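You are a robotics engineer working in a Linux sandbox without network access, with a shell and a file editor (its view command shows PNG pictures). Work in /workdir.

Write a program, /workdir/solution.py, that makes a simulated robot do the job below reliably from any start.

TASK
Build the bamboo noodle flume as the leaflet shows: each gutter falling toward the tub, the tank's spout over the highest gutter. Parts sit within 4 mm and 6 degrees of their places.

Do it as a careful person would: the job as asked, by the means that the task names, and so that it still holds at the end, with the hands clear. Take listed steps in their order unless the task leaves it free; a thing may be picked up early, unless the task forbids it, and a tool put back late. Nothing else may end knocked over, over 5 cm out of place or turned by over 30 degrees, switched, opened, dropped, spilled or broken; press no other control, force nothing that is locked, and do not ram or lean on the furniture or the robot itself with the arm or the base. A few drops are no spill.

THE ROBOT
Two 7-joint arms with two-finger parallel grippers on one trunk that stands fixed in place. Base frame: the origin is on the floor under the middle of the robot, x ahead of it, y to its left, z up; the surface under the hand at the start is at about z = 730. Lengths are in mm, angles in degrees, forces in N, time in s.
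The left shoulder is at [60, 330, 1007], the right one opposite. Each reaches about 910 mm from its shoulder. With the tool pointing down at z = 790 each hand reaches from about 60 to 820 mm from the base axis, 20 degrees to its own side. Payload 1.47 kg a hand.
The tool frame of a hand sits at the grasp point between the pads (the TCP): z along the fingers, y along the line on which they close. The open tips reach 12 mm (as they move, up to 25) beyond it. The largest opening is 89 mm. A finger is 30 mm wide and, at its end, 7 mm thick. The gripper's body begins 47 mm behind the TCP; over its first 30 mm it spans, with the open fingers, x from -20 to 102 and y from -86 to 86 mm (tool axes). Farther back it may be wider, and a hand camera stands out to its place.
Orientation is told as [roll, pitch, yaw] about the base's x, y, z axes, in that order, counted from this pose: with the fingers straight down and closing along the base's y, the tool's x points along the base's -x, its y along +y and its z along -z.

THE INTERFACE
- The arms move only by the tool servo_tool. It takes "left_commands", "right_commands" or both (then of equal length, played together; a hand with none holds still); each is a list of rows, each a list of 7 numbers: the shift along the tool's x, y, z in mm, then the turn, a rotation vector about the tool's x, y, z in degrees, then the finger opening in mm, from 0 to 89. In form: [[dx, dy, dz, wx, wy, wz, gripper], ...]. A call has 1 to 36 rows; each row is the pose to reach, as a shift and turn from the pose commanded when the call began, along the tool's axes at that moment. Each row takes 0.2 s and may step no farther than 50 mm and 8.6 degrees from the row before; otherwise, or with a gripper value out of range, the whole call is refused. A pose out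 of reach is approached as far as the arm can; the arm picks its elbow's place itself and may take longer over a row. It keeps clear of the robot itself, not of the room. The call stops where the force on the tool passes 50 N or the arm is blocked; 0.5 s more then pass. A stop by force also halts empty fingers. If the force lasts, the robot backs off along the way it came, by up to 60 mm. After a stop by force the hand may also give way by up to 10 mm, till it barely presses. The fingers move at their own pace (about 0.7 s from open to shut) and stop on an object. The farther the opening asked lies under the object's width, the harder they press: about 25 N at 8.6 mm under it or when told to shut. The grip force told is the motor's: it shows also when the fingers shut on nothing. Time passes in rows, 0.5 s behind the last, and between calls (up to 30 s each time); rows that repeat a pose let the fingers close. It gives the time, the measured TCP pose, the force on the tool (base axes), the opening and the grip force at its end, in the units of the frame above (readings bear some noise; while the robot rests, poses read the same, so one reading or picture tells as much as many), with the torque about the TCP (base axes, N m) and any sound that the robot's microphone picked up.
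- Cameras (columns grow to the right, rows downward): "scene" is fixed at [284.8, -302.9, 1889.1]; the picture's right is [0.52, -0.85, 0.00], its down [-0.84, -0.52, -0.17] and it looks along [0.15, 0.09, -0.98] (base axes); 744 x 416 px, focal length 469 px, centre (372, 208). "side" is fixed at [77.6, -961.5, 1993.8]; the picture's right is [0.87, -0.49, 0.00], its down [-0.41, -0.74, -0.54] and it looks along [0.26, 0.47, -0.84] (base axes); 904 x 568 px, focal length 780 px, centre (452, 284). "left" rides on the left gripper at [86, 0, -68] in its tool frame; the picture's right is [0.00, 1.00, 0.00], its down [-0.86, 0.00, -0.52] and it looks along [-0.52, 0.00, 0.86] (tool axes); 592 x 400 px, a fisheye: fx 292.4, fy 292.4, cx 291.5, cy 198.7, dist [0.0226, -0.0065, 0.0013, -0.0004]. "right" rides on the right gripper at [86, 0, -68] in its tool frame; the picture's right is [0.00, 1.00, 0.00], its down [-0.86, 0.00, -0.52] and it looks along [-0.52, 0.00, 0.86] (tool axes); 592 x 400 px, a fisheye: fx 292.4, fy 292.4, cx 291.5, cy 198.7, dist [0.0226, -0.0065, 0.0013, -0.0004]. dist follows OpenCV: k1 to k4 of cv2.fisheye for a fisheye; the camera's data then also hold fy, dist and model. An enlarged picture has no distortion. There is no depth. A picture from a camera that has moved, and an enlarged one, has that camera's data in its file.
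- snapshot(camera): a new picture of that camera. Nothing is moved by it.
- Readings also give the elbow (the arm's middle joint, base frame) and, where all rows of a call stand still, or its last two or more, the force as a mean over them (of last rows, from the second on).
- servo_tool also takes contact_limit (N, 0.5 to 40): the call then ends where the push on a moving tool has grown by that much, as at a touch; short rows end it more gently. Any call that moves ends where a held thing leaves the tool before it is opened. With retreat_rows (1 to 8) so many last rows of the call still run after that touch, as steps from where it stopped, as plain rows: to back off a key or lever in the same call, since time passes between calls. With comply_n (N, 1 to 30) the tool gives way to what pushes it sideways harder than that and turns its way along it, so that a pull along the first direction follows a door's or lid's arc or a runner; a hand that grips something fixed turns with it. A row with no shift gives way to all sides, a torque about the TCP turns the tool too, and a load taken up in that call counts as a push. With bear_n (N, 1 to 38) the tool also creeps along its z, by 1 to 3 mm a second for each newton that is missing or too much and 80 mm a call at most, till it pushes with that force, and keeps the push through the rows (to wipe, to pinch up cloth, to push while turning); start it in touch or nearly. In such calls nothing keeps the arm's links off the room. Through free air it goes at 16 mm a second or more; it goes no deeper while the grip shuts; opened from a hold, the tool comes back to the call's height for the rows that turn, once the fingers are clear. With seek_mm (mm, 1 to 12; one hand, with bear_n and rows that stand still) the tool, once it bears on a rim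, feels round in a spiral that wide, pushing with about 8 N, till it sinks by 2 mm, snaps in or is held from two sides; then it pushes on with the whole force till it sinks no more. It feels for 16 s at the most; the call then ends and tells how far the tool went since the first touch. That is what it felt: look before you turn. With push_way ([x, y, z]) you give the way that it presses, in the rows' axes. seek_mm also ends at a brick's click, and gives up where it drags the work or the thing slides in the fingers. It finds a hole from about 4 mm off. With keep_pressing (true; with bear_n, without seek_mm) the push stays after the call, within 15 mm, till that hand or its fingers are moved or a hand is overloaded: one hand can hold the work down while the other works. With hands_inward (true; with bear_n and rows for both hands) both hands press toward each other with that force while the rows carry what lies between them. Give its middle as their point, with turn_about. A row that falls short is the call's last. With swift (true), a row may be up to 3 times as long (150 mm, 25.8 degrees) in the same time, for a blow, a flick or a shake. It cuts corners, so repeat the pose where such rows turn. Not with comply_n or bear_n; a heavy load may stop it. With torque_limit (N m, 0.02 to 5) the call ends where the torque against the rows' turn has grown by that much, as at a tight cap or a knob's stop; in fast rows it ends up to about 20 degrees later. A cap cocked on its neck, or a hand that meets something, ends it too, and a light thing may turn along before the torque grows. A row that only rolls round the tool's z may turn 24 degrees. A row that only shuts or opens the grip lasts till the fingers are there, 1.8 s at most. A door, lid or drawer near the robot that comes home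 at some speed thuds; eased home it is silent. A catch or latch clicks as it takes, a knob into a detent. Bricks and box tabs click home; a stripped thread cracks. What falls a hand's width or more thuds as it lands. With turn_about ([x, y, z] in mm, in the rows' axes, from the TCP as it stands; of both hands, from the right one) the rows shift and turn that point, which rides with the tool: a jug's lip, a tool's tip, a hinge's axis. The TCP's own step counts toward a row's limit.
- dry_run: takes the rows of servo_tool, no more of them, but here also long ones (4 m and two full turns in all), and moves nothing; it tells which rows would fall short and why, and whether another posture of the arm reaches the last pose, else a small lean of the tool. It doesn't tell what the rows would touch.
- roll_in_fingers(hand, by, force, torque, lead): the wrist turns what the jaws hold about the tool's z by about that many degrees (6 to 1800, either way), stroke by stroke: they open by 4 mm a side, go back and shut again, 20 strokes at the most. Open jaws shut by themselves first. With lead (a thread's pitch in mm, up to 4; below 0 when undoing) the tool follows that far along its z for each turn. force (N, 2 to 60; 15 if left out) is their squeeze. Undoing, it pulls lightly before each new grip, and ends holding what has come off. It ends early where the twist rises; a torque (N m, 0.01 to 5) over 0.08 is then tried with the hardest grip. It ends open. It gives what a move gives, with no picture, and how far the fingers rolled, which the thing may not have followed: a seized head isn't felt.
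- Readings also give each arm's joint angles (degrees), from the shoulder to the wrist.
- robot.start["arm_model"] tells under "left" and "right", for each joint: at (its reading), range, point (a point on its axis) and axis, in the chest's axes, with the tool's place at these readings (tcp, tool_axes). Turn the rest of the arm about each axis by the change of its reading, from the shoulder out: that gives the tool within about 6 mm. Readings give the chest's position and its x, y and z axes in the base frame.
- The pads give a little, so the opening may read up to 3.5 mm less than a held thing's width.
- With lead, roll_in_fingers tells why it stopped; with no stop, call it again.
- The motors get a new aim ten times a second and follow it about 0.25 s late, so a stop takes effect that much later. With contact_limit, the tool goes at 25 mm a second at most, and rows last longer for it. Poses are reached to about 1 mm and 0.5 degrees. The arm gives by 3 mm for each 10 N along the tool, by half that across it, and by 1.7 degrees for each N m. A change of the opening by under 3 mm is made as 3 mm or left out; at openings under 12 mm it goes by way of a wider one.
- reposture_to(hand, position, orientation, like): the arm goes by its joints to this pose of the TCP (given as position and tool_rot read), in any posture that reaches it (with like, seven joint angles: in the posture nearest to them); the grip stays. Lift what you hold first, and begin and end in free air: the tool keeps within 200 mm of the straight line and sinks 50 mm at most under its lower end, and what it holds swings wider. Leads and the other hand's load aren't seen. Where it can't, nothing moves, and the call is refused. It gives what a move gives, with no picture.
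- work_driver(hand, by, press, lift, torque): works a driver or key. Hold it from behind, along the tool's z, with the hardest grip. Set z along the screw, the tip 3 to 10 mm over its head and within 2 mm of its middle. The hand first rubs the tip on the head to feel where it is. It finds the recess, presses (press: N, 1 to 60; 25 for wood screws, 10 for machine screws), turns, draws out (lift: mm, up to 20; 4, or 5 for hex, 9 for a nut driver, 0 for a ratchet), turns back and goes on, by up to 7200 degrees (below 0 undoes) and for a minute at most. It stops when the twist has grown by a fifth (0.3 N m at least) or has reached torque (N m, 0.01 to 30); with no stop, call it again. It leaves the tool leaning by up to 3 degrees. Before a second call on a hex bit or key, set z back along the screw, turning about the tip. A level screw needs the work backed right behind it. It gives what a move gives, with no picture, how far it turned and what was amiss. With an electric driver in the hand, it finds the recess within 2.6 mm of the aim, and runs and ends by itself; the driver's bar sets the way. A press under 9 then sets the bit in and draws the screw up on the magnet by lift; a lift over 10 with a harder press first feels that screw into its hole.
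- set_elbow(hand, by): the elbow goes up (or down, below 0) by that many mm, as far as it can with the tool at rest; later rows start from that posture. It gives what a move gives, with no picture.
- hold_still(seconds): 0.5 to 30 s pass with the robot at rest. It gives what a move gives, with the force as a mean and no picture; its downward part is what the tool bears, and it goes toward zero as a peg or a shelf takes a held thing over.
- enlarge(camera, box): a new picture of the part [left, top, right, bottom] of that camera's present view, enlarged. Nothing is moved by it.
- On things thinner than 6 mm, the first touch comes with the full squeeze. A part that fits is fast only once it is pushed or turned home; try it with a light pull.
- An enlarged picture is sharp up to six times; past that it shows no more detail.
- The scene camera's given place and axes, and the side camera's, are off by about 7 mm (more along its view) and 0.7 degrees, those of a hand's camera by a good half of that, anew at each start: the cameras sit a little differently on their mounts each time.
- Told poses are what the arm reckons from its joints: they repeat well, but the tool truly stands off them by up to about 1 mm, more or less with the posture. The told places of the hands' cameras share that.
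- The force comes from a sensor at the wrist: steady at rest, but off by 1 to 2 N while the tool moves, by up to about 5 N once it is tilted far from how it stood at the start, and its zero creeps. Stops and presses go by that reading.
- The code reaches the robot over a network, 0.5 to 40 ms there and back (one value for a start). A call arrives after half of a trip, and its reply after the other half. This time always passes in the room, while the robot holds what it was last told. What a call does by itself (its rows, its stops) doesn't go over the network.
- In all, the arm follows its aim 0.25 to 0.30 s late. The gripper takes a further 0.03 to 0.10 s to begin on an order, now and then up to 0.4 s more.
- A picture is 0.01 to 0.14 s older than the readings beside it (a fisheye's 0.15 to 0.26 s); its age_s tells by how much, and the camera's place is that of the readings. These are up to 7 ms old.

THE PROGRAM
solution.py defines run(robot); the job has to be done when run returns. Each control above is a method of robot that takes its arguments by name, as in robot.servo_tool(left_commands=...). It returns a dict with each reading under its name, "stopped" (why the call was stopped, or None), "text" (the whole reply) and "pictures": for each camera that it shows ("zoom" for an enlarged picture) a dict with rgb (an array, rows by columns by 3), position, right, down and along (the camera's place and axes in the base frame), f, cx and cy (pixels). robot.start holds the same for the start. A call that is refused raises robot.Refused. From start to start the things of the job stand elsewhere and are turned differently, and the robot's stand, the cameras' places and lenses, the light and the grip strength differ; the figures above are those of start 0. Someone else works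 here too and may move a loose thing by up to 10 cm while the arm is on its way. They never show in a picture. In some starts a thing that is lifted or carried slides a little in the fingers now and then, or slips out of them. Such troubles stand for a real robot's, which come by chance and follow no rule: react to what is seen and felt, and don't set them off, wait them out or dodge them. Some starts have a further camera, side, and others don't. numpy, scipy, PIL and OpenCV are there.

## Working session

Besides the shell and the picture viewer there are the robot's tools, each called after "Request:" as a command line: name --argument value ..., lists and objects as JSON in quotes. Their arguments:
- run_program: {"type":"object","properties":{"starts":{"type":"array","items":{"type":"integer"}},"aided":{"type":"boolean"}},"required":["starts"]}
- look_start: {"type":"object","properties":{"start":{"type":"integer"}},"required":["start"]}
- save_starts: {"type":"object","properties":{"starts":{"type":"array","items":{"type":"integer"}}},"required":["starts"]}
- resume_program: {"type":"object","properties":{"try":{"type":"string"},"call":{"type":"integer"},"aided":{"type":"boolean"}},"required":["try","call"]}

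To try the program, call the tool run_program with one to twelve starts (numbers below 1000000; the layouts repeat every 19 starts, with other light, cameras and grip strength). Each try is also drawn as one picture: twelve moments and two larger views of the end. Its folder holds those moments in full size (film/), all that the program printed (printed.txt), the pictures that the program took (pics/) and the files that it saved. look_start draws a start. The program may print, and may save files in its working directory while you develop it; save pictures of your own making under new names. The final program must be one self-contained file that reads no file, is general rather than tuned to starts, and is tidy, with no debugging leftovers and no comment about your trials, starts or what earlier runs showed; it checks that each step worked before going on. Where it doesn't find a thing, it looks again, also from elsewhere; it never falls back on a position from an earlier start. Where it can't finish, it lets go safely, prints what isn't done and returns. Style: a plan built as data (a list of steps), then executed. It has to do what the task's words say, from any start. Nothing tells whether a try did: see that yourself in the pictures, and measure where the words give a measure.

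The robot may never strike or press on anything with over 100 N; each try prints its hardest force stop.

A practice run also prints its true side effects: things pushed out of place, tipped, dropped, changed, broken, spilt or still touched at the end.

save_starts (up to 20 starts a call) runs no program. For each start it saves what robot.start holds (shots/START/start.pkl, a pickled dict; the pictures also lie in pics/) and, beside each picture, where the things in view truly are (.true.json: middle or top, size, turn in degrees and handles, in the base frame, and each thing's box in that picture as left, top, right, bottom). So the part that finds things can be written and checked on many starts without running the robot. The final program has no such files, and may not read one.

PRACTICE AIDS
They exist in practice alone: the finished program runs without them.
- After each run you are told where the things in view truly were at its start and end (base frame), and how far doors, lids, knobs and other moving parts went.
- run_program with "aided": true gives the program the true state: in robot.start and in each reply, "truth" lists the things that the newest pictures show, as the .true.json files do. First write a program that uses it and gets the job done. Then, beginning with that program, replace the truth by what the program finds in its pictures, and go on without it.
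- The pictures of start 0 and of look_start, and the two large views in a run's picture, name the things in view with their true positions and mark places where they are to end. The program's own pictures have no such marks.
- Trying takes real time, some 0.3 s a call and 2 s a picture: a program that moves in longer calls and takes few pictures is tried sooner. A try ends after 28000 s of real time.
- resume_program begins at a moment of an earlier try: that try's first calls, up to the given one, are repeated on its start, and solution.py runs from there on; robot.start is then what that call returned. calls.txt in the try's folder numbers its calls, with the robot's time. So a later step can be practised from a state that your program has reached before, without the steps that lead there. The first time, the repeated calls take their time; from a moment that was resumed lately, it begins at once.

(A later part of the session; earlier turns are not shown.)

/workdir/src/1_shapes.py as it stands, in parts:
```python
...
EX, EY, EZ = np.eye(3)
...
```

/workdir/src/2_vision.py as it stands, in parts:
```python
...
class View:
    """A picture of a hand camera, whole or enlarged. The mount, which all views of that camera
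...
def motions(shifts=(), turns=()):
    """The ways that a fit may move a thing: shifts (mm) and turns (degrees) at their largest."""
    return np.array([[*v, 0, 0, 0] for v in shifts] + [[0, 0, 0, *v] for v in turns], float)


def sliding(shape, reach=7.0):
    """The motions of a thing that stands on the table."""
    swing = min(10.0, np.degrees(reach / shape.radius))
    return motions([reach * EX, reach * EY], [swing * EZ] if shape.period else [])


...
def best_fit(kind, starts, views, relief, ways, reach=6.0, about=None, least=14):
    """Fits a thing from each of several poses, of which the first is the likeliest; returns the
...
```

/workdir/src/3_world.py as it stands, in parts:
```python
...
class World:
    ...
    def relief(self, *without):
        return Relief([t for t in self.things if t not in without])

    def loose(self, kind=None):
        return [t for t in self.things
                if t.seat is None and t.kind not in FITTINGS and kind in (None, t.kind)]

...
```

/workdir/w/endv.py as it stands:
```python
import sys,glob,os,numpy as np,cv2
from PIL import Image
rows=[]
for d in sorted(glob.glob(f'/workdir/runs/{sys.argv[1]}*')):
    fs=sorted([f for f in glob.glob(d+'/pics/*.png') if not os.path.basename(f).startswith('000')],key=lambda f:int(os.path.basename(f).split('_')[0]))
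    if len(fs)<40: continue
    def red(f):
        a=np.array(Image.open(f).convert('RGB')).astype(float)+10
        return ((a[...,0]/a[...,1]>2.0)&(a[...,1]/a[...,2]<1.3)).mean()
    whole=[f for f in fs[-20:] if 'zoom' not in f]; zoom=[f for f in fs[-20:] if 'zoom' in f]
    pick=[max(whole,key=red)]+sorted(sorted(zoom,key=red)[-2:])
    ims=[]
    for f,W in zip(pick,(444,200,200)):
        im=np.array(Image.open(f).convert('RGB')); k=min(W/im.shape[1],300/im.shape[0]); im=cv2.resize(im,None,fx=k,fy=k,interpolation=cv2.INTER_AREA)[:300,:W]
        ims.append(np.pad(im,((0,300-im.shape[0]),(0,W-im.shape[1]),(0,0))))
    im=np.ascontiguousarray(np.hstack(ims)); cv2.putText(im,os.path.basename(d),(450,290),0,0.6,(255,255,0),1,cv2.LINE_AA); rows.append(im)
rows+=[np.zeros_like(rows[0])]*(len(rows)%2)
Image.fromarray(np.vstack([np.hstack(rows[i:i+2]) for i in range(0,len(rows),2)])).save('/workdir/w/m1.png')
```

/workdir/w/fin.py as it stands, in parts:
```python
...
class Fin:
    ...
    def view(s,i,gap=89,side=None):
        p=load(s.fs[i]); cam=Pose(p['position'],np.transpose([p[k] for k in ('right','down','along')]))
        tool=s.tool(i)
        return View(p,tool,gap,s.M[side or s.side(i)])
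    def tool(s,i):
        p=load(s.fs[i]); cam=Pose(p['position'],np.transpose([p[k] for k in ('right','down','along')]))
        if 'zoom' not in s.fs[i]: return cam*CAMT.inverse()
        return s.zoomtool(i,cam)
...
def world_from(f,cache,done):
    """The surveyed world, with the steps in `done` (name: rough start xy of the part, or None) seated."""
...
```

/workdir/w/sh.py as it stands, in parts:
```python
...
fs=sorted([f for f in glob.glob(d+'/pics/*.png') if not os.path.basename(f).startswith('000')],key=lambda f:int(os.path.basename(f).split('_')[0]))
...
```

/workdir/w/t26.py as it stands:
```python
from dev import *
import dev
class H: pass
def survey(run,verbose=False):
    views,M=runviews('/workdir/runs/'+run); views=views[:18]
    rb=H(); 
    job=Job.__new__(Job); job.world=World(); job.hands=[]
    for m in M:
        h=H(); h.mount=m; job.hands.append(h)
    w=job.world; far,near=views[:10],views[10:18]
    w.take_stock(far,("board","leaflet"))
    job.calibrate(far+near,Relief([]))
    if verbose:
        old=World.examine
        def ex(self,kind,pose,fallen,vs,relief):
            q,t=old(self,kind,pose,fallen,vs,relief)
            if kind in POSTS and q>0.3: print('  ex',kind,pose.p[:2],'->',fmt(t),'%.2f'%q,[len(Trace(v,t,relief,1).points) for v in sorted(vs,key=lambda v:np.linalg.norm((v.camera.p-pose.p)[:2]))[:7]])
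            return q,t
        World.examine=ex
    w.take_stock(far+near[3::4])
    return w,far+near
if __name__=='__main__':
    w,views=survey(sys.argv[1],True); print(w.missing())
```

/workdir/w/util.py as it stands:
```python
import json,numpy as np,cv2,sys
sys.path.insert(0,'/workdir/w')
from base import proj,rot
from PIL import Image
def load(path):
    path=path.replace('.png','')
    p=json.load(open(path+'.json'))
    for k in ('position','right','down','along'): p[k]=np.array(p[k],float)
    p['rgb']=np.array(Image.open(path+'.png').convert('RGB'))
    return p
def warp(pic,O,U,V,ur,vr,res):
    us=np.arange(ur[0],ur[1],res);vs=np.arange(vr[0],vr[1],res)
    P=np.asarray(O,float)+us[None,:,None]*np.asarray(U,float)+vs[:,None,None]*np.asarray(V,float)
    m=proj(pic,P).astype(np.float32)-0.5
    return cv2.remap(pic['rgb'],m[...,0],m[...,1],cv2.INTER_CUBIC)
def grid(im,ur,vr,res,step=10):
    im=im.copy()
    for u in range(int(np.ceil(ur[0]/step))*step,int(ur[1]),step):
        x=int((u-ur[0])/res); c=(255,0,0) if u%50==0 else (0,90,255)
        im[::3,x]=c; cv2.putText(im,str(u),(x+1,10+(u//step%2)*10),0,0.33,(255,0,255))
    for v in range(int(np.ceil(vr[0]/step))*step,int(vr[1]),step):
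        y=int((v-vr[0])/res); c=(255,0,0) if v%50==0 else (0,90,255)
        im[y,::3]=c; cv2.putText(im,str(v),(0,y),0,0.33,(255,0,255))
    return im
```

Request:
run_program --starts '[104,105,106,108,109,110]' --aided false

```text
start 104: the program ran to its end; ended at 1056 s after 806 calls; force stops 0; side effects: none; picture: runs/034_start104/film.png
truly, at the start (base frame, mm): flume board middle [522.0, -223.0, 740.0], turned -90.0 degrees; tank post middle [400.0, -32.0, 817.0], turned -90.0 degrees; long post middle [400.0, -312.0, 801.0], turned -90.0 degrees; long post middle [400.0, -144.0, 801.0], turned -90.0 degrees; medium post middle [391.0, -439.0, 778.0], turned 116.0 degrees; medium post middle [347.0, -72.0, 778.0], turned -166.0 degrees; short post middle [382.0, 162.0, 762.0], turned 23.0 degrees; short post middle [400.0, -256.0, 769.0], turned -90.0 degrees; bamboo gutter middle [319.0, 48.0, 752.0], turned -88.0 degrees; bamboo gutter middle [317.0, -206.0, 752.0], turned -90.0 degrees; bamboo gutter middle [320.0, -394.0, 752.0], turned -90.0 degrees; bamboo tank middle [654.0, 259.0, 770.0], turned -80.0 degrees; tank lid middle [543.0, 313.0, 743.0], turned -8.0 degrees; noodle tub middle [575.0, -652.0, 749.0], turned 85.0 degrees; straining basket middle [439.0, -629.0, 752.0], turned 77.0 degrees; dipping cup middle [509.0, 174.0, 758.0], turned 162.0 degrees
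truly, at the end (base frame, mm): flume board middle [522.0, -223.0, 740.0], turned -90.0 degrees; tank post middle [543.0, 52.0, 817.0], turned -89.0 degrees; long post middle [544.0, -102.0, 801.0], turned -69.0 degrees; long post middle [543.0, -23.0, 801.0], turned -100.0 degrees; medium post middle [545.0, -242.0, 785.0], turned 147.0 degrees; medium post middle [545.0, -161.0, 785.0], turned 164.0 degrees; short post middle [546.0, -302.0, 769.0], turned 44.0 degrees; short post middle [546.0, -382.0, 769.0], turned 170.0 degrees; bamboo gutter middle [545.0, -341.0, 812.0], turned -89.0 degrees; bamboo gutter middle [545.0, -201.0, 844.0], turned -90.0 degrees; bamboo gutter middle [544.0, -61.0, 876.0], turned -89.0 degrees; bamboo tank middle [544.0, 37.0, 926.0], turned -90.0 degrees; tank lid middle [544.0, 52.0, 972.0], turned -38.0 degrees; noodle tub middle [546.0, -464.0, 762.0], turned 105.0 degrees; straining basket middle [547.0, -463.0, 772.0], turned 97.0 degrees; dipping cup middle [479.0, -274.0, 771.0], turned 7.0 degrees
second cup: the cup slipped out of the fingers
The flume is built.

start 105: the program ran to its end; ended at 912 s after 710 calls; force stops 0; side effects: none; picture: runs/034_start105/film.png
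truly, at the start (base frame, mm): flume board middle [529.0, -311.0, 740.0], turned -89.0 degrees; tank post middle [394.0, -116.0, 817.0], turned -91.0 degrees; long post middle [390.0, -396.0, 801.0], turned -91.0 degrees; long post middle [392.0, -228.0, 801.0], turned -91.0 degrees; medium post middle [727.0, -496.0, 778.0], turned -150.0 degrees; medium post middle [391.0, -284.0, 785.0], turned -91.0 degrees; short post middle [398.0, 144.0, 762.0], turned -115.0 degrees; short post middle [668.0, -485.0, 762.0], turned 174.0 degrees; bamboo gutter middle [347.0, -32.0, 752.0], turned -13.0 degrees; bamboo gutter middle [320.0, -355.0, 752.0], turned -88.0 degrees; bamboo gutter middle [306.0, -620.0, 752.0], turned -99.0 degrees; bamboo tank middle [504.0, 72.0, 770.0], turned -147.0 degrees; tank lid middle [537.0, 194.0, 743.0], turned -41.0 degrees; noodle tub middle [564.0, -771.0, 749.0], turned -134.0 degrees; straining basket middle [406.0, -687.0, 752.0], turned -89.0 degrees; dipping cup middle [354.0, 54.0, 758.0], turned -99.0 degrees
truly, at the end (base frame, mm): flume board middle [529.0, -311.0, 740.0], turned -89.0 degrees; tank post middle [549.0, -37.0, 817.0], turned -90.0 degrees; long post middle [550.0, -110.0, 801.0], turned -30.0 degrees; long post middle [551.0, -190.0, 801.0], turned -140.0 degrees; medium post middle [553.0, -330.0, 785.0], turned -30.0 degrees; medium post middle [552.0, -250.0, 785.0], turned -94.0 degrees; short post middle [553.0, -390.0, 769.0], turned -95.0 degrees; short post middle [554.0, -470.0, 769.0], turned -166.0 degrees; bamboo gutter middle [552.0, -290.0, 844.0], turned -89.0 degrees; bamboo gutter middle [551.0, -149.0, 876.0], turned -89.0 degrees; bamboo gutter middle [554.0, -429.0, 812.0],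 turned -89.0 degrees; bamboo tank middle [548.0, -51.0, 926.0], turned -94.0 degrees; tank lid middle [549.0, -36.0, 972.0], turned -61.0 degrees; noodle tub middle [555.0, -551.0, 762.0], turned -115.0 degrees; straining basket middle [555.0, -552.0, 772.0], turned -69.0 degrees; dipping cup middle [483.0, -222.0, 771.0], turned 127.0 degrees
The flume is built.

start 106: the program ran to its end; ended at 1027 s after 765 calls; force stops 1, the hardest at 50 N; side effects: none; picture: runs/034_start106/film.png
truly, at the start (base frame, mm): flume board middle [537.0, -200.0, 740.0], turned -90.0 degrees; tank post middle [410.0, 35.0, 817.0], turned -91.0 degrees; long post middle [407.0, -245.0, 801.0], turned -91.0 degrees; long post middle [409.0, -77.0, 801.0], turned -91.0 degrees; medium post middle [406.0, -301.0, 785.0], turned -91.0 degrees; medium post middle [269.0, -227.0, 778.0], turned -22.0 degrees; short post middle [713.0, 23.0, 762.0], turned -177.0 degrees; short post middle [407.0, -189.0, 769.0], turned -91.0 degrees; bamboo gutter middle [311.0, 4.0, 752.0], turned -76.0 degrees; bamboo gutter middle [340.0, -219.0, 752.0], turned -91.0 degrees; bamboo gutter middle [305.0, -439.0, 752.0], turned 84.0 degrees; bamboo tank middle [718.0, 153.0, 770.0], turned 29.0 degrees; tank lid middle [419.0, 220.0, 743.0], turned 54.0 degrees; noodle tub middle [725.0, -572.0, 749.0], turned -137.0 degrees; straining basket middle [387.0, -609.0, 752.0], turned -105.0 degrees; dipping cup middle [547.0, 173.0, 758.0], turned -28.0 degrees
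truly, at the end (base frame, mm): flume board middle [537.0, -200.0, 740.0], turned -90.0 degrees; tank post middle [560.0, 76.0, 817.0], turned -81.0 degrees; long post middle [560.0, -79.0, 801.0], turned -71.0 degrees; long post middle [560.0, 2.0, 801.0], turned -101.0 degrees; medium post middle [560.0, -139.0, 785.0], turned 39.0 degrees; medium post middle [560.0, -219.0, 785.0], turned -42.0 degrees; short post middle [560.0, -279.0, 769.0], turned -97.0 degrees; short post middle [560.0, -359.0, 769.0], turned 169.0 degrees; bamboo gutter middle [560.0, -318.0, 812.0], turned -90.0 degrees; bamboo gutter middle [560.0, -38.0, 876.0], turned -90.0 degrees; bamboo gutter middle [560.0, -179.0, 844.0], turned -90.0 degrees; bamboo tank middle [560.0, 60.0, 926.0], turned -91.0 degrees; tank lid middle [560.0, 75.0, 972.0], turned 33.0 degrees; noodle tub middle [560.0, -439.0, 762.0], turned -107.0 degrees; straining basket middle [561.0, -439.0, 772.0], turned -77.0 degrees; dipping cup middle [493.0, -249.0, 771.0], turned -75.0 degrees
tank: the tank wasn't where it had been
lid: the fingers didn't close on the lid
The flume is built.

start 108: the program ran to its end; ended at 981 s after 728 calls; force stops 0; side effects: none; picture: runs/034_start108/film.png
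truly, at the start (base frame, mm): flume board middle [690.0, -234.0, 740.0], turned -90.0 degrees; tank post middle [559.0, -98.0, 817.0], turned -89.0 degrees; long post middle [563.0, -378.0, 801.0], turned -89.0 degrees; long post middle [561.0, -210.0, 801.0], turned -89.0 degrees; medium post middle [564.0, -434.0, 785.0], turned -89.0 degrees; medium post middle [823.0, -223.0, 778.0], turned -83.0 degrees; short post middle [688.0, 133.0, 762.0], turned -7.0 degrees; short post middle [562.0, -322.0, 769.0], turned -89.0 degrees; bamboo gutter middle [448.0, -44.0, 752.0], turned -94.0 degrees; bamboo gutter middle [464.0, -227.0, 752.0], turned -103.0 degrees; bamboo gutter middle [439.0, -440.0, 752.0], turned -90.0 degrees; bamboo tank middle [485.0, 171.0, 770.0], turned 166.0 degrees; tank lid middle [603.0, 169.0, 743.0], turned 172.0 degrees; noodle tub middle [768.0, -670.0, 749.0], turned -176.0 degrees; straining basket middle [568.0, -628.0, 752.0], turned 67.0 degrees; dipping cup middle [538.0, -1.0, 758.0], turned -45.0 degrees
truly, at the end (base frame, mm): flume board middle [691.0, -234.0, 740.0], turned -90.0 degrees; tank post middle [713.0, 41.0, 817.0], turned -69.0 degrees; long post middle [713.0, -113.0, 801.0], turned -9.0 degrees; long post middle [713.0, -33.0, 801.0], turned -9.0 degrees; medium post middle [714.0, -173.0, 785.0], turned -9.0 degrees; medium post middle [714.0, -254.0, 785.0], turned -112.0 degrees; short post middle [714.0, -394.0, 769.0], turned -106.0 degrees; short post middle [714.0, -313.0, 769.0], turned -79.0 degrees; bamboo gutter middle [715.0, -353.0, 812.0], turned -90.0 degrees; bamboo gutter middle [713.0, -213.0, 844.0], turned -90.0 degrees; bamboo gutter middle [714.0, -73.0, 876.0], turned -90.0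 degrees; bamboo tank middle [713.0, 27.0, 926.0], turned -91.0 degrees; tank lid middle [713.0, 41.0, 972.0], turned -128.0 degrees; noodle tub middle [715.0, -475.0, 762.0], turned 153.0 degrees; straining basket middle [715.0, -474.0, 772.0], turned 88.0 degrees; dipping cup middle [646.0, -144.0, 771.0], turned -79.0 degrees
basket: the basket wasn't where it had been
The flume is built.

start 109: the program ran to its end; ended at 1149 s after 827 calls; force stops 0; side effects: none; picture: runs/034_start109/film.png
truly, at the start (base frame, mm): flume board middle [588.0, -94.0, 740.0], turned -90.0 degrees; tank post middle [447.0, 102.0, 817.0], turned -87.0 degrees; long post middle [462.0, -178.0, 801.0], turned -87.0 degrees; long post middle [453.0, -10.0, 801.0], turned -87.0 degrees; medium post middle [443.0, -604.0, 778.0], turned 49.0 degrees; medium post middle [710.0, 76.0, 778.0], turned 144.0 degrees; short post middle [450.0, 46.0, 769.0], turned -87.0 degrees; short post middle [459.0, -122.0, 769.0], turned -87.0 degrees; bamboo gutter middle [367.0, 152.0, 752.0], turned -89.0 degrees; bamboo gutter middle [363.0, -75.0, 752.0], turned -100.0 degrees; bamboo gutter middle [354.0, -342.0, 752.0], turned -89.0 degrees; bamboo tank middle [525.0, 338.0, 770.0], turned 90.0 degrees; tank lid middle [544.0, 436.0, 743.0], turned 113.0 degrees; noodle tub middle [818.0, -524.0, 749.0], turned 60.0 degrees; straining basket middle [623.0, -527.0, 752.0], turned 176.0 degrees; dipping cup middle [448.0, 211.0, 758.0], turned -93.0 degrees
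truly, at the end (base frame, mm): flume board middle [588.0, -94.0, 740.0], turned -90.0 degrees; tank post middle [612.0, 181.0, 817.0], turned -47.0 degrees; long post middle [612.0, 28.0, 801.0], turned -67.0 degrees; long post middle [612.0, 107.0, 801.0], turned -107.0 degrees; medium post middle [610.0, -113.0, 785.0], turned -2.0 degrees; medium post middle [612.0, -33.0, 785.0], turned -126.0 degrees; short post middle [611.0, -173.0, 769.0], turned -99.0 degrees; short post middle [610.0, -253.0, 769.0], turned -27.0 degrees; bamboo gutter middle [611.0, -212.0, 812.0], turned -90.0 degrees; bamboo gutter middle [611.0, -72.0, 844.0], turned -91.0 degrees; bamboo gutter middle [612.0, 68.0, 876.0], turned -91.0 degrees; bamboo tank middle [613.0, 167.0, 926.0], turned -91.0 degrees; tank lid middle [614.0, 181.0, 972.0], turned 92.0 degrees; noodle tub middle [610.0, -334.0, 762.0], turned 32.0 degrees; straining basket middle [611.0, -334.0, 772.0], turned -175.0 degrees; dipping cup middle [545.0, -2.0, 771.0], turned -165.0 degrees
post 7: the tank post has slid to the fingertips
post 4: the medium post slipped out of the fingers
The flume is built.

start 110: the program ran to its end; ended at 973 s after 722 calls; force stops 0; side effects: none; picture: runs/034_start110/film.png
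truly, at the start (base frame, mm): flume board middle [637.0, -300.0, 740.0], turned -90.0 degrees; tank post middle [514.0, -124.0, 817.0], turned -92.0 degrees; long post middle [502.0, -404.0, 801.0], turned -92.0 degrees; long post middle [509.0, -236.0, 801.0], turned -92.0 degrees; medium post middle [745.0, -299.0, 778.0], turned -88.0 degrees; medium post middle [372.0, -346.0, 778.0], turned 88.0 degrees; short post middle [635.0, 124.0, 762.0], turned 64.0 degrees; short post middle [505.0, -348.0, 769.0], turned -92.0 degrees; bamboo gutter middle [417.0, -114.0, 752.0], turned -86.0 degrees; bamboo gutter middle [435.0, -318.0, 752.0], turned -91.0 degrees; bamboo gutter middle [411.0, -529.0, 752.0], turned -93.0 degrees; bamboo tank middle [716.0, 119.0, 770.0], turned 124.0 degrees; tank lid middle [517.0, 54.0, 743.0], turned -107.0 degrees; noodle tub middle [629.0, -702.0, 749.0], turned 148.0 degrees; straining basket middle [445.0, -757.0, 752.0], turned 17.0 degrees; dipping cup middle [417.0, 58.0, 758.0], turned 179.0 degrees
truly, at the end (base frame, mm): flume board middle [637.0, -300.0, 740.0], turned -90.0 degrees; tank post middle [660.0, -24.0, 817.0], turned -82.0 degrees; long post middle [660.0, -179.0, 801.0], turned -72.0 degrees; long post middle [661.0, -99.0, 801.0], turned -53.0 degrees; medium post middle [661.0, -239.0, 785.0], turned -18.0 degrees; medium post middle [660.0, -319.0, 785.0], turned 88.0 degrees; short post middle [660.0, -459.0, 769.0], turned 114.0 degrees; short post middle [660.0, -379.0, 769.0], turned -152.0 degrees; bamboo gutter middle [660.0, -278.0, 844.0], turned -90.0 degrees; bamboo gutter middle [660.0, -138.0, 876.0], turned -90.0 degrees; bamboo gutter middle [660.0, -419.0, 812.0], turned -90.0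 degrees; bamboo tank middle [661.0, -40.0, 926.0], turned -89.0 degrees; tank lid middle [660.0, -24.0, 972.0], turned -118.0 degrees; noodle tub middle [660.0, -541.0, 762.0], turned 157.0 degrees; straining basket middle [661.0, -540.0, 772.0], turned 48.0 degrees; dipping cup middle [593.0, -209.0, 771.0], turned 40.0 degrees
The flume is built.
```

```bash
cd /workdir && python3 w/endv.py 034 && cat runs/034_start106/printed.txt && grep -n -i "stop" runs/034_start106/calls.txt | head -30
```

```text
tank: the tank wasn't where it had been
lid: the fingers didn't close on the lid
The flume is built.
```

View /workdir/w/m1.png

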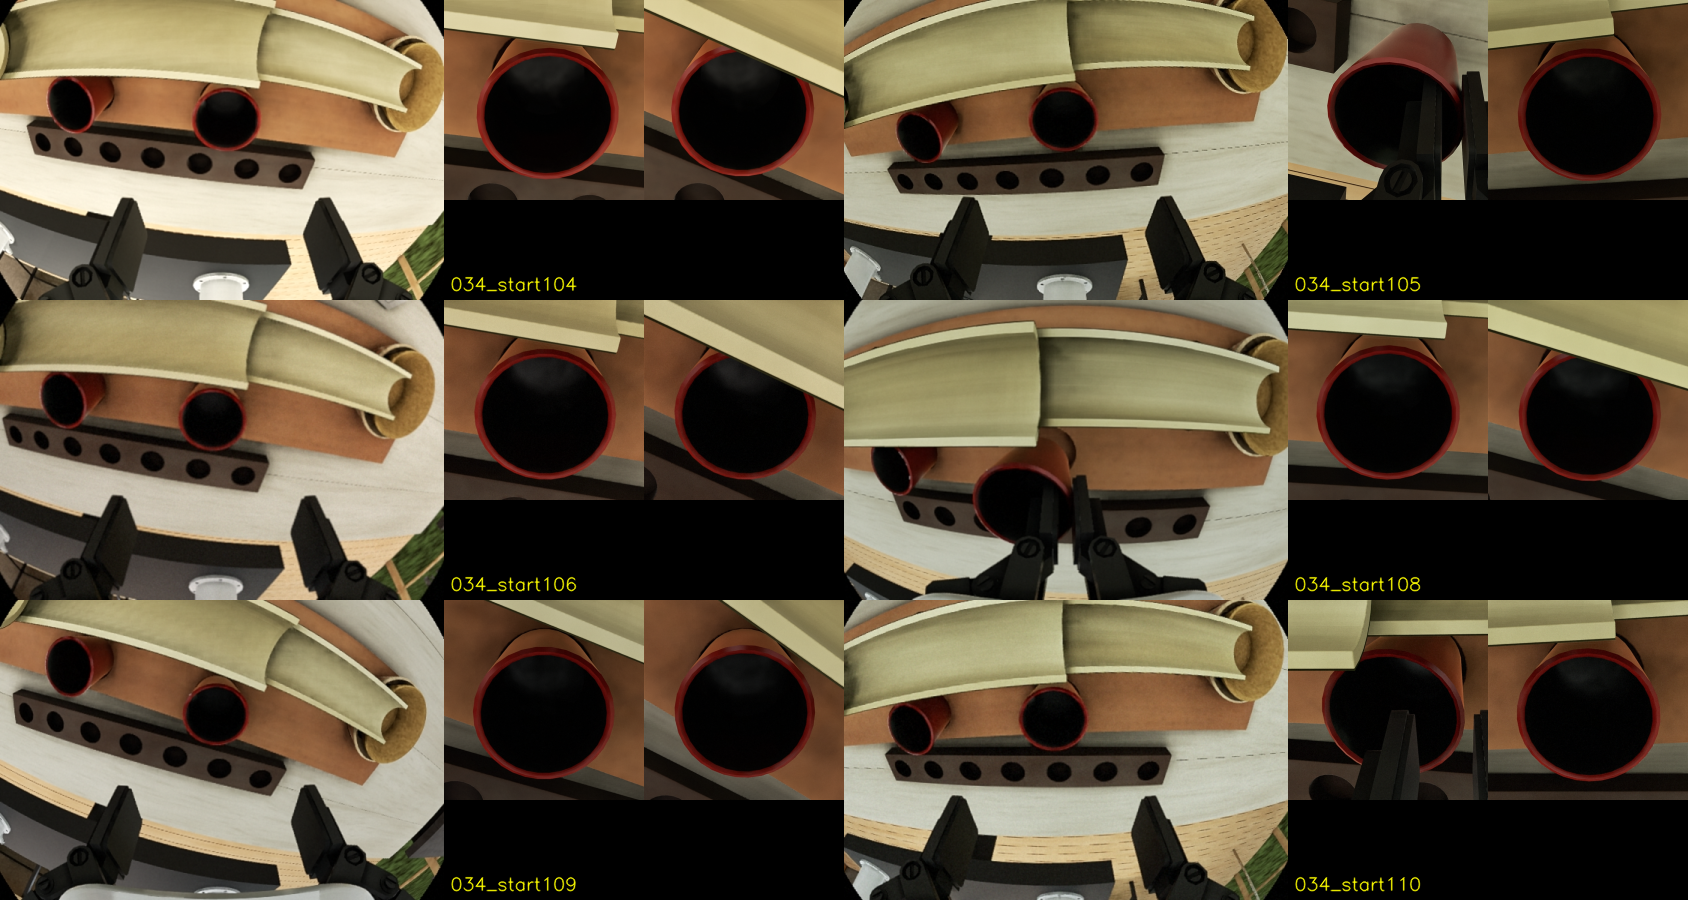

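```bash
cd /workdir && ls runs/034_start106 | head; head -5 runs/034_start106/calls.txt; grep -n -i -E "force|halt|50 N|blocked" runs/034_start106/calls.txt | head -20; cat w/fin.py | head -80
```

```text
calls.txt
film
film.png
pics
printed.txt
solution.py
1 1.2 s servo_tool
2 4.9 s reposture_to
3 5.7 s servo_tool
4 9.2 s reposture_to
5 13.2 s servo_tool
"""Offline access to a try of the final build (no logs): views from the pictures' own data."""
from dev import *
import t26,os
class Fin:
    def __init__(s,name,mounts=None):
        s.dir=f'/workdir/runs/{name}'
        s.fs=sorted([f for f in glob.glob(s.dir+'/pics/*.png') if not os.path.basename(f).startswith('000')],key=lambda f:int(os.path.basename(f).split('_')[0]))
        s.M={'left':np.zeros(6),'right':np.zeros(6)}
    def side(s,i):
        p=load(s.fs[i])
        if 'zoom' not in s.fs[i]: return 'left' if 'left' in s.fs[i] else 'right'
        while 'zoom' in s.fs[i]: i-=1
        return s.side(i)
    def view(s,i,gap=89,side=None):
        p=load(s.fs[i]); cam=Pose(p['position'],np.transpose([p[k] for k in ('right','down','along')]))
        tool=s.tool(i)
        return View(p,tool,gap,s.M[side or s.side(i)])
    def tool(s,i):
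        p=load(s.fs[i]); cam=Pose(p['position'],np.transpose([p[k] for k in ('right','down','along')]))
        if 'zoom' not in s.fs[i]: return cam*CAMT.inverse()
        return s.zoomtool(i,cam)
    def zoomtool(s,i,cam):
        return cam*CAMT.inverse()
    def survey(s):
        class H: pass
        views=[s.view(i) for i in range(18)]
        job=Job.__new__(Job); job.world=World(); job.hands=[]
        for k in('left','right'):
            h=H(); h.mount=s.M[k]; job.hands.append(h)
        w=job.world; far,near=views[:10],views[10:18]
        w.take_stock(far,("board","leaflet")); job.calibrate(far+near,Relief([])); w.take_stock(far+near[3::4]); job.calibrate(far+near,w.relief(w.board))
        return w
import pickle
def world_from(f,cache,done):
    """The surveyed world, with the steps in `done` (name: rough start xy of the part, or None) seated."""
    if not os.path.exists(cache):
        QUIET[0]=True; w=f.survey(); QUIET[0]=False
        pickle.dump((f.M,[(t.kind,t.pose.p,t.pose.R) for t in w.things],w.footholds),open(cache,'wb'))
    M,T,F=pickle.load(open(cache,'rb'))
    for k in M: f.M[k][:]=M[k]
    w=World(); w.things=[Thing(k,Pose(p,R)) for k,p,R in T]; w.footholds=F
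    for s in STEPS:
        if s.name in done:
            t=w.loose(s.kind)[0]; t.seat=Pose(s.seat); t.pose=w.board.pose*t.seat
    return w
def hands(f):
    class Rb: pass
    rb=Rb(); rb.start=pickle.load(open(sorted(glob.glob('/workdir/shots/*/start.pkl'))[0],'rb'))
    job=Job(rb)
    for h in job.hands: h.mount=f.M[h.side]
    return job
```

```bash
cd /workdir && cat w/dev.py; cat w/sh.py
```

```text
import sys,glob,json,time,re
sys.path.insert(0,'/workdir/w')
import numpy as np, cv2
from PIL import Image
from util import load
np.set_printoptions(precision=2,suppress=True,linewidth=200)
for f in sorted(glob.glob('/workdir/src/[1-9]_*.py')): exec(compile(open(f).read(),f,'exec'))
CAMT=Pose([86,0,-68],np.array([[0,1,0],[-0.8563,0,-0.5165],[-0.5165,0,0.8563]]).T)
def mkview(f,mount,gap=89):
    p=load(f); cam=Pose(p['position'],np.transpose([p[k] for k in ('right','down','along')]))
    v=View(p,cam*CAMT.inverse(),gap,mount); v.file=f; return v
def runviews(run):
    fs=[f for f in sorted(glob.glob(f'{run}/pics/*.png')) if '/000' not in f and 'zoom' not in f]
    M=[np.zeros(6),np.zeros(6)]
    return [mkview(f,M[int('left' in f)]) for f in fs],M
PAL=np.array([[200,200,200],[220,120,40],[255,255,0],[0,200,0],[110,110,0],[20,20,20],[255,0,0],[255,0,255],[0,255,255],[0,0,255]])
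def classimg(v):
    im=(v.colours@PAL+(1-v.colours.sum(1,keepdims=True))*255).reshape(400,592,3); im[~v.free]*=0.5; return im.astype(np.uint8)
def overlay(v,things,s=2,relief=None):
    im=cv2.resize(v.picture['rgb'],None,fx=s,fy=s,interpolation=cv2.INTER_CUBIC)
    for t in things:
        tr=Trace(v,t,Relief([o for o in things if o is not t]) if relief is None else relief,3)
        P=tr.points if len(t.shape.edges) else t.pose.out(np.vstack([m[2] for m in t.shape.marks]))
        for u in (v.project(P)+.5)*s-.5:
            cv2.circle(im,(int(u[0]*16),int(u[1]*16)),10,(255,0,255),-1,cv2.LINE_AA,4)
    return im
def crop(v,things,t,s=4,size=400,relief=None):
    im=overlay(v,things,s,relief); u=((v.project(t.middle)+.5)*s).astype(int)
    im=np.pad(im,((size,size),(size,size),(0,0))); u=np.clip(u,0,[592*s,400*s])+size
    return im[u[1]-size//2:u[1]+size//2,u[0]-size//2:u[0]+size//2]
def sheet(ims,cols,out='/workdir/w/m1.png'):
    ims=list(ims)+[np.zeros_like(ims[0])]*(-len(ims)%cols)
    Image.fromarray(np.vstack([np.hstack(ims[i:i+cols]) for i in range(0,len(ims),cols)])).save(out)
_t=open('/workdir/w/devtail.py').read(); exec(_t[_t.index('def _fmt'):_t.index('def note')])
QUIET=[False]; _N=[0]
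def note(*a):
    if not QUIET[0]: print(f"{_N[0]:4d}",*map(_fmt,a))
fmt=_fmt; NCALL=_N

import pickle,os
class Run:
    """Recorded calls of a try, with the pictures."""
    def __init__(s,name):
        s.dir=f'/workdir/runs/{name}'; s.R=[]; f=open(s.dir+'/rec.pkl','rb')
        while True:
            try: s.R.append(pickle.load(f))
            except Exception: break
        fs=sorted([x for x in glob.glob(s.dir+'/pics/*.png') if not os.path.basename(x).startswith('000')],key=lambda x:int(os.path.basename(x).split('_')[0]))
        sn=[i for i,r in enumerate(s.R) if r[0] in('snapshot','enlarge')]
        if len(fs)!=len(sn): print('pics',len(fs),'snaps',len(sn))
        s.files=dict(zip(sn,fs)) if len(fs)<=len(sn) else dict(zip(sn,fs[-len(sn):]))
        s.log=open(s.dir+'/log.txt').read().split('\n')
        m=[l for l in s.log if ' mounts ' in l]
        s.mounts={'left':np.zeros(6),'right':np.zeros(6)}
        if m:
            a=re.findall(r'\[([^\]]*)\]',m[min(1,len(m)-1)]); s.mounts={'left':np.array(a[0].split(),float),'right':np.array(a[1].split(),float)}
    def reading(s,n,side):
        while f'{side}_position' not in s.R[n][2]: n-=1
        r=s.R[n][2]
        return Pose(r[f'{side}_position'],Rotation.from_euler('xyz',r[f'{side}_tool_rot'],degrees=True).as_matrix()@TOLD_ZERO),r[f'{side}_finger_gap']
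    def rgb(s,n): return np.array(Image.open(s.files[n]).convert('RGB'))
    def picture(s,n):
        p=dict(next(iter(s.R[n][2]['pictures'].values()))); p['rgb']=s.rgb(n); return p
    def view(s,n):
        side=s.R[n][1]['camera']; tool,gap=s.reading(n,side)
        return View(s.picture(n),tool,gap,s.mounts[side])
def label(im,text):
    im=np.ascontiguousarray(im); cv2.putText(im,str(text),(4,16),0,0.55,(255,255,0),1,cv2.LINE_AA); return im
def draw(v,things,s=1,relief=None,col=(255,0,255)):
    im=v.picture['rgb'].copy() if s==1 else cv2.resize(v.picture['rgb'],None,fx=s,fy=s,interpolation=cv2.INTER_CUBIC)
    for t in things:
        tr=Trace(v,t,relief or Relief([]),3)
        for u in (v.project(tr.points)+.5)*s-.5: cv2.circle(im,(int(u[0]*16),int(u[1]*16)),22,col,-1,cv2.LINE_AA,4)
    return im
def held_at(r,n):
    """Nominal held pose from the HELD note before call n."""
    l=[l for l in r.log if ' HELD ' in l and int(l.split()[0])<=n][-1]; a=re.findall(r'\[([^\]]*)\]',l)
    return Pose(np.array(a[0].split(),float),turn(np.array(a[1].split(),float)))

class _R: pass
def world_at(r,n):
    """A job whose world holds the surveyed things, with the steps verified before call n in place."""
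    rb=_R(); rb.start=r.R[0][2]; job=Job(rb); w=job.world; first=min(int(l.split()[0]) for l in r.log if ' plan ' in l)
    for l in r.log:
        m=re.search(r'^ *(\d+) found <([a-z ]+) \[([^\]]*)\] y([-\d.]+)',l)
        if m and int(m[1])<first-3:
            t=Thing(m[2],Pose(np.array(m[3].split(),float),spin(float(m[4])))); w.things.append(t)
            if t.kind not in FITTINGS: w.footholds.append(t.pose.p[:2])
    m=re.search(r'<board \[([^\]]*)\] y([-\d.]+)',[l for l in r.log if ' mounts ' in l][-1]); w.board.pose=Pose(np.array(m[1].split(),float),spin(float(m[2])))
    for s in STEPS:
        if any(f' verify {s.name} ' in l and int(l.split()[0])<n for l in r.log):
            pl=[l for l in r.log if f' plan {s.name} ' in l][0]; p=np.array(re.search(r'\(([-\d,]+) ',pl)[1].split(','),float)
            t=min(w.loose(s.kind),key=lambda t:np.linalg.norm(t.middle-p)); t.seat=Pose(s.seat); t.pose=w.board.pose*t.seat; job.done[s.name]=t
    for h in job.hands: h.mount[:]=r.mounts[h.side]
    return job
import sys,glob,os,numpy as np,cv2,json
from PIL import Image
# usage: sh.py run from to cols scale [step] (indices into the picture list)
d=f'/workdir/runs/{sys.argv[1]}'; a,b,cols=map(int,sys.argv[2:5]); s=float(sys.argv[5]); st=int(sys.argv[6]) if len(sys.argv)>6 else 1
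fs=sorted([f for f in glob.glob(d+'/pics/*.png') if not os.path.basename(f).startswith('000')],key=lambda f:int(os.path.basename(f).split('_')[0]))
calls=[l.split()[0] for l in open(d+'/calls.txt') if l.split()[-1] in('snapshot','enlarge')]
print(len(fs),len(calls)); ims=[]; W,H=int(592*s),int(400*s)
for i in list(range(len(fs)))[a:b or None:st]:
    im=np.array(Image.open(fs[i]).convert('RGB')); k=min(W/im.shape[1],H/im.shape[0]); im=cv2.resize(im,None,fx=k,fy=k,interpolation=cv2.INTER_AREA)[:H,:W]
    im=np.ascontiguousarray(np.pad(im,((0,H-im.shape[0]),(0,W-im.shape[1]),(0,0)))); cv2.putText(im,f'{i} c{calls[i]}',(3,14),0,0.45,(255,255,0),1,cv2.LINE_AA); ims.append(im)
ims+=[np.zeros_like(ims[0])]*(-len(ims)%cols)
Image.fromarray(np.vstack([np.hstack(ims[i:i+cols]) for i in range(0,len(ims),cols)])).save('/workdir/w/m1.png')
```

```bash
cd /workdir && awk '$NF=="snapshot"||$NF=="enlarge"{print n++, $0}' runs/034_start106/calls.txt | tail -90 | head -60; python3 w/sh.py 034_start106 185 233 8 0.4
```

```text
119 443 584.5 s enlarge
120 446 589.0 s snapshot
121 447 589.0 s enlarge
122 453 597.0 s enlarge
123 459 606.9 s enlarge
124 460 607.0 s snapshot
125 464 612.8 s enlarge
126 468 616.8 s snapshot
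127 469 616.8 s enlarge
128 479 638.3 s snapshot
129 480 638.4 s enlarge
130 486 648.6 s snapshot
131 487 648.7 s enlarge
132 494 657.4 s enlarge
133 498 663.3 s enlarge
134 499 663.4 s snapshot
135 504 670.1 s enlarge
136 508 674.1 s snapshot
137 509 674.1 s enlarge
138 515 681.6 s snapshot
139 516 681.7 s enlarge
140 521 691.5 s snapshot
141 522 691.6 s enlarge
142 527 699.0 s snapshot
143 530 702.0 s snapshot
144 533 706.1 s snapshot
145 537 721.2 s enlarge
146 540 726.6 s enlarge
147 545 735.1 s snapshot
148 546 735.2 s enlarge
149 551 743.2 s snapshot
150 552 743.3 s enlarge
151 560 752.8 s enlarge
152 564 759.4 s enlarge
153 565 759.5 s snapshot
154 569 765.4 s enlarge
155 573 769.6 s snapshot
156 574 769.7 s enlarge
157 580 777.8 s snapshot
158 581 777.8 s enlarge
159 584 780.6 s snapshot
160 585 780.7 s enlarge
161 600 808.5 s snapshot
162 601 808.6 s enlarge
163 607 819.1 s snapshot
164 608 819.2 s enlarge
165 617 828.4 s enlarge
166 621 835.1 s enlarge
167 622 835.3 s snapshot
168 629 843.1 s enlarge
169 633 846.8 s snapshot
170 634 846.8 s enlarge
171 641 860.1 s snapshot
172 642 860.2 s enlarge
173 648 869.8 s snapshot
174 649 869.9 s enlarge
175 658 878.9 s enlarge
176 665 893.9 s enlarge
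177 666 893.9 s snapshot
178 670 899.1 s enlarge
209 209
```

View /workdir/w/m1.png

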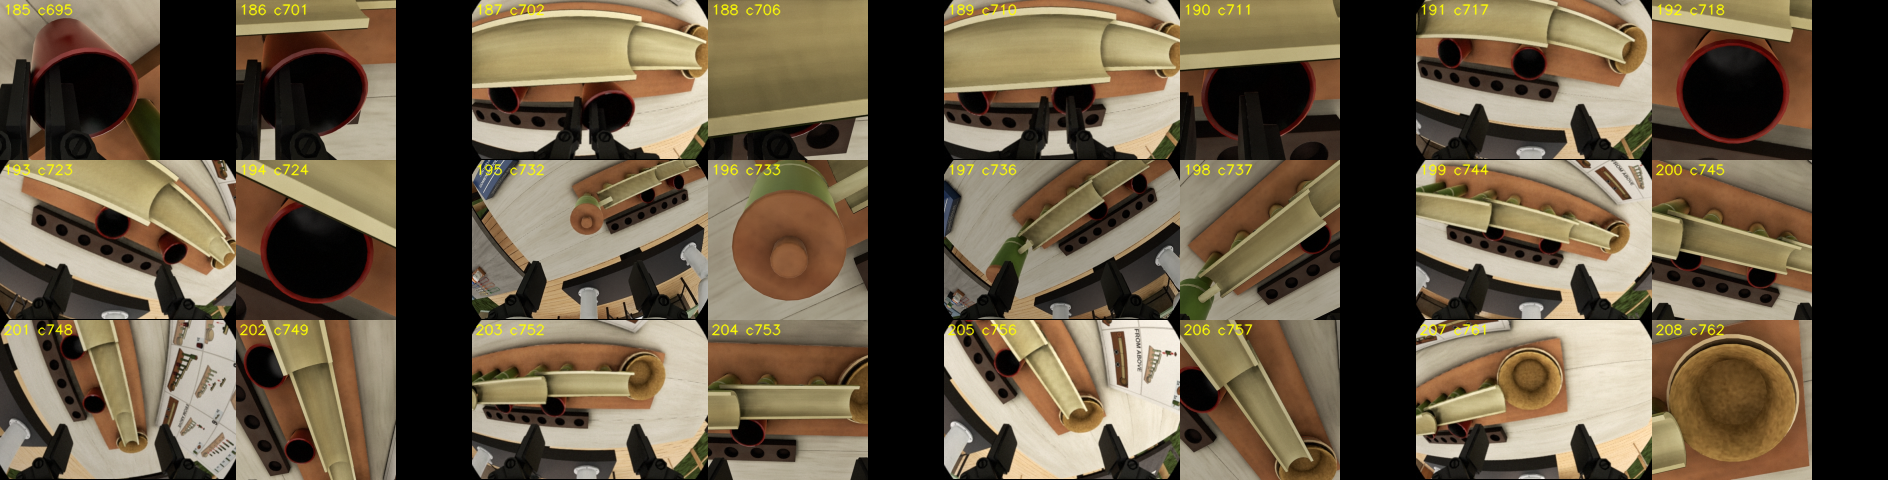

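```bash
cd /workdir && python3 w/sh.py 034_start106 155 171 4 0.75; sed -n 575,612p runs/034_start106/calls.txt
```

```text
209 209
575 771.2 s servo_tool
576 774.6 s servo_tool
577 775.5 s servo_tool
578 776.7 s servo_tool
579 777.7 s hold_still
580 777.8 s snapshot
581 777.8 s enlarge
582 779.6 s servo_tool
583 780.6 s hold_still
584 780.6 s snapshot
585 780.7 s enlarge
586 781.9 s servo_tool
587 783.7 s servo_tool
588 784.5 s servo_tool
589 785.6 s servo_tool
590 786.4 s servo_tool
591 787.8 s servo_tool
592 792.3 s servo_tool
593 794.5 s servo_tool
594 799.3 s servo_tool
595 804.0 s servo_tool
596 805.2 s servo_tool
597 806.1 s servo_tool
598 807.5 s servo_tool
599 808.5 s hold_still
600 808.5 s snapshot
601 808.6 s enlarge
602 810.4 s servo_tool
603 811.7 s servo_tool
604 816.3 s servo_tool
605 818.0 s servo_tool
606 819.0 s hold_still
607 819.1 s snapshot
608 819.2 s enlarge
609 820.2 s servo_tool
610 821.0 s servo_tool
611 821.7 s servo_tool
612 822.5 s servo_tool
```

View /workdir/w/m1.png

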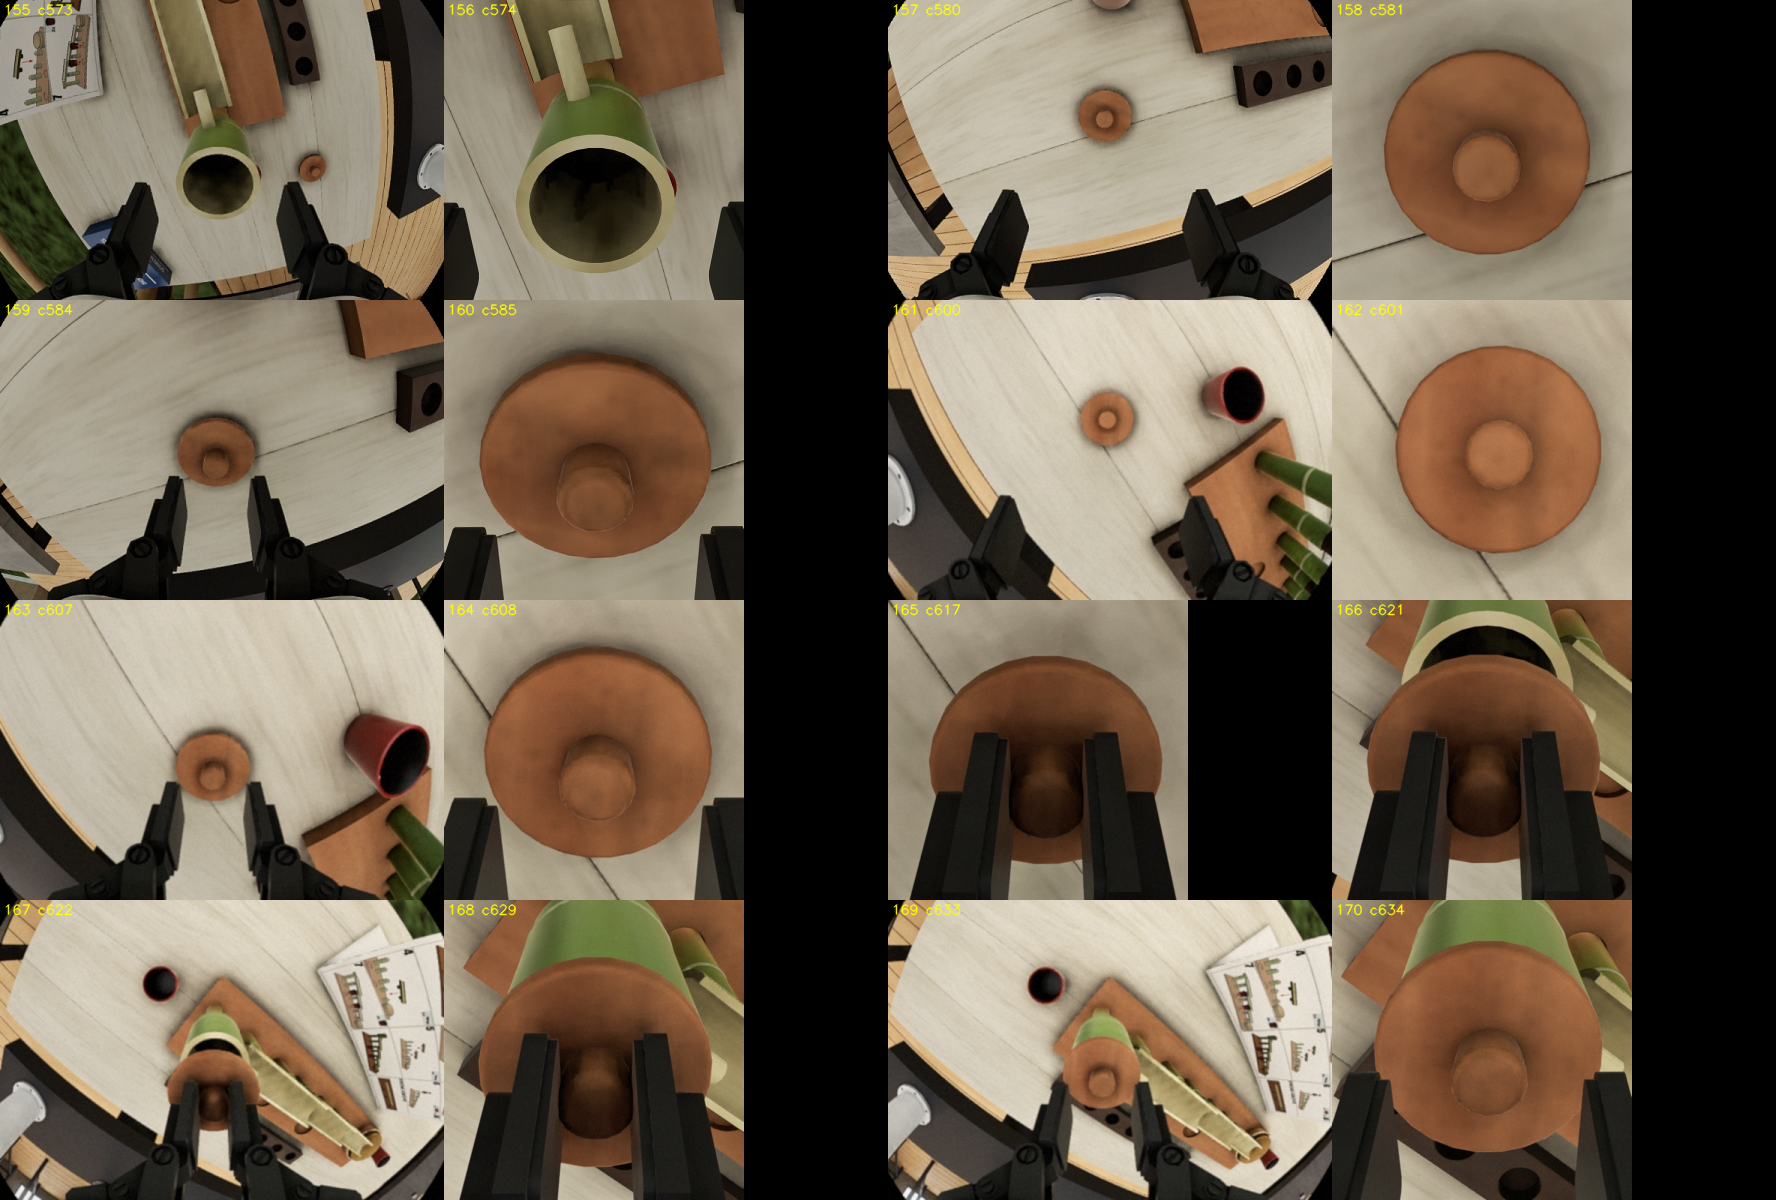

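```bash
cd /workdir/w && cat > t_l106.py <<'E'
from fin import *
f=Fin('034_start106'); w=world_from(f,'/workdir/w/c106.pkl',[])
print(f.M); lid=w.loose('lid')[0]; print('survey',lid.pose.p)
for i in (158,160,162,164):
    side=f.side(i); v=f.view(i,89 if i in(158,162) else 35,side)
    v.tool=f.tool(i-1)
    ways=np.vstack([sliding(lid.shape,5),motions([2*EZ])])
    v=View(load(f.fs[i]),f.tool(i-1),89 if i in(158,162) else 35,f.M[side])
    q,seen=best_fit('lid',[lid.pose],[v],w.relief(lid),ways,7); lid.pose=seen.pose
    print(i,side,round(q,2),lid.pose.p,'tool',f.tool(i-1).p)
E
python3 t_l106.py; cd ..; awk '$NF=="snapshot"||$NF=="enlarge"{print n++, $0}' runs/034_start105/calls.txt | tail -70 | head -30;  python3 w/sh.py 034_start105 134 158 6 0.5
```

```text
{'left': array([ 1.82,  0.13,  2.29,  0.12, -0.3 ,  0.27]), 'right': array([ 3.11, -3.05,  1.1 , -0.05,  0.1 ,  0.06])}
survey [417.85 220.47 730.  ]
158 left 1.0 [417.59 220.09 729.27] tool [396.61 225.88 886.11]
160 left 0.99 [417.16 220.56 729.41] tool [417.84 219.82 807.04]
162 right 0.99 [421.24 218.77 728.98] tool [392.74 182.31 880.88]
164 right 0.99 [421.3  218.49 729.76] tool [421.44 217.18 808.36]
130 471 618.6 s snapshot
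131 472 618.6 s enlarge
132 478 625.8 s enlarge
133 482 631.8 s enlarge
134 483 631.8 s snapshot
135 488 638.5 s enlarge
136 492 642.0 s snapshot
137 493 642.1 s enlarge
138 500 652.1 s snapshot
139 501 652.2 s enlarge
140 506 660.0 s snapshot
141 507 660.1 s enlarge
142 516 670.1 s enlarge
143 520 675.1 s enlarge
144 521 675.2 s snapshot
145 527 682.4 s enlarge
146 531 686.6 s snapshot
147 532 686.6 s enlarge
148 537 692.3 s snapshot
149 538 692.3 s enlarge
150 541 696.4 s snapshot
151 542 696.4 s enlarge
152 545 702.2 s snapshot
153 546 702.2 s enlarge
154 549 704.9 s enlarge
155 552 709.5 s enlarge
156 556 716.6 s snapshot
157 557 716.7 s enlarge
158 563 727.1 s snapshot
159 564 727.2 s enlarge
200 200
```

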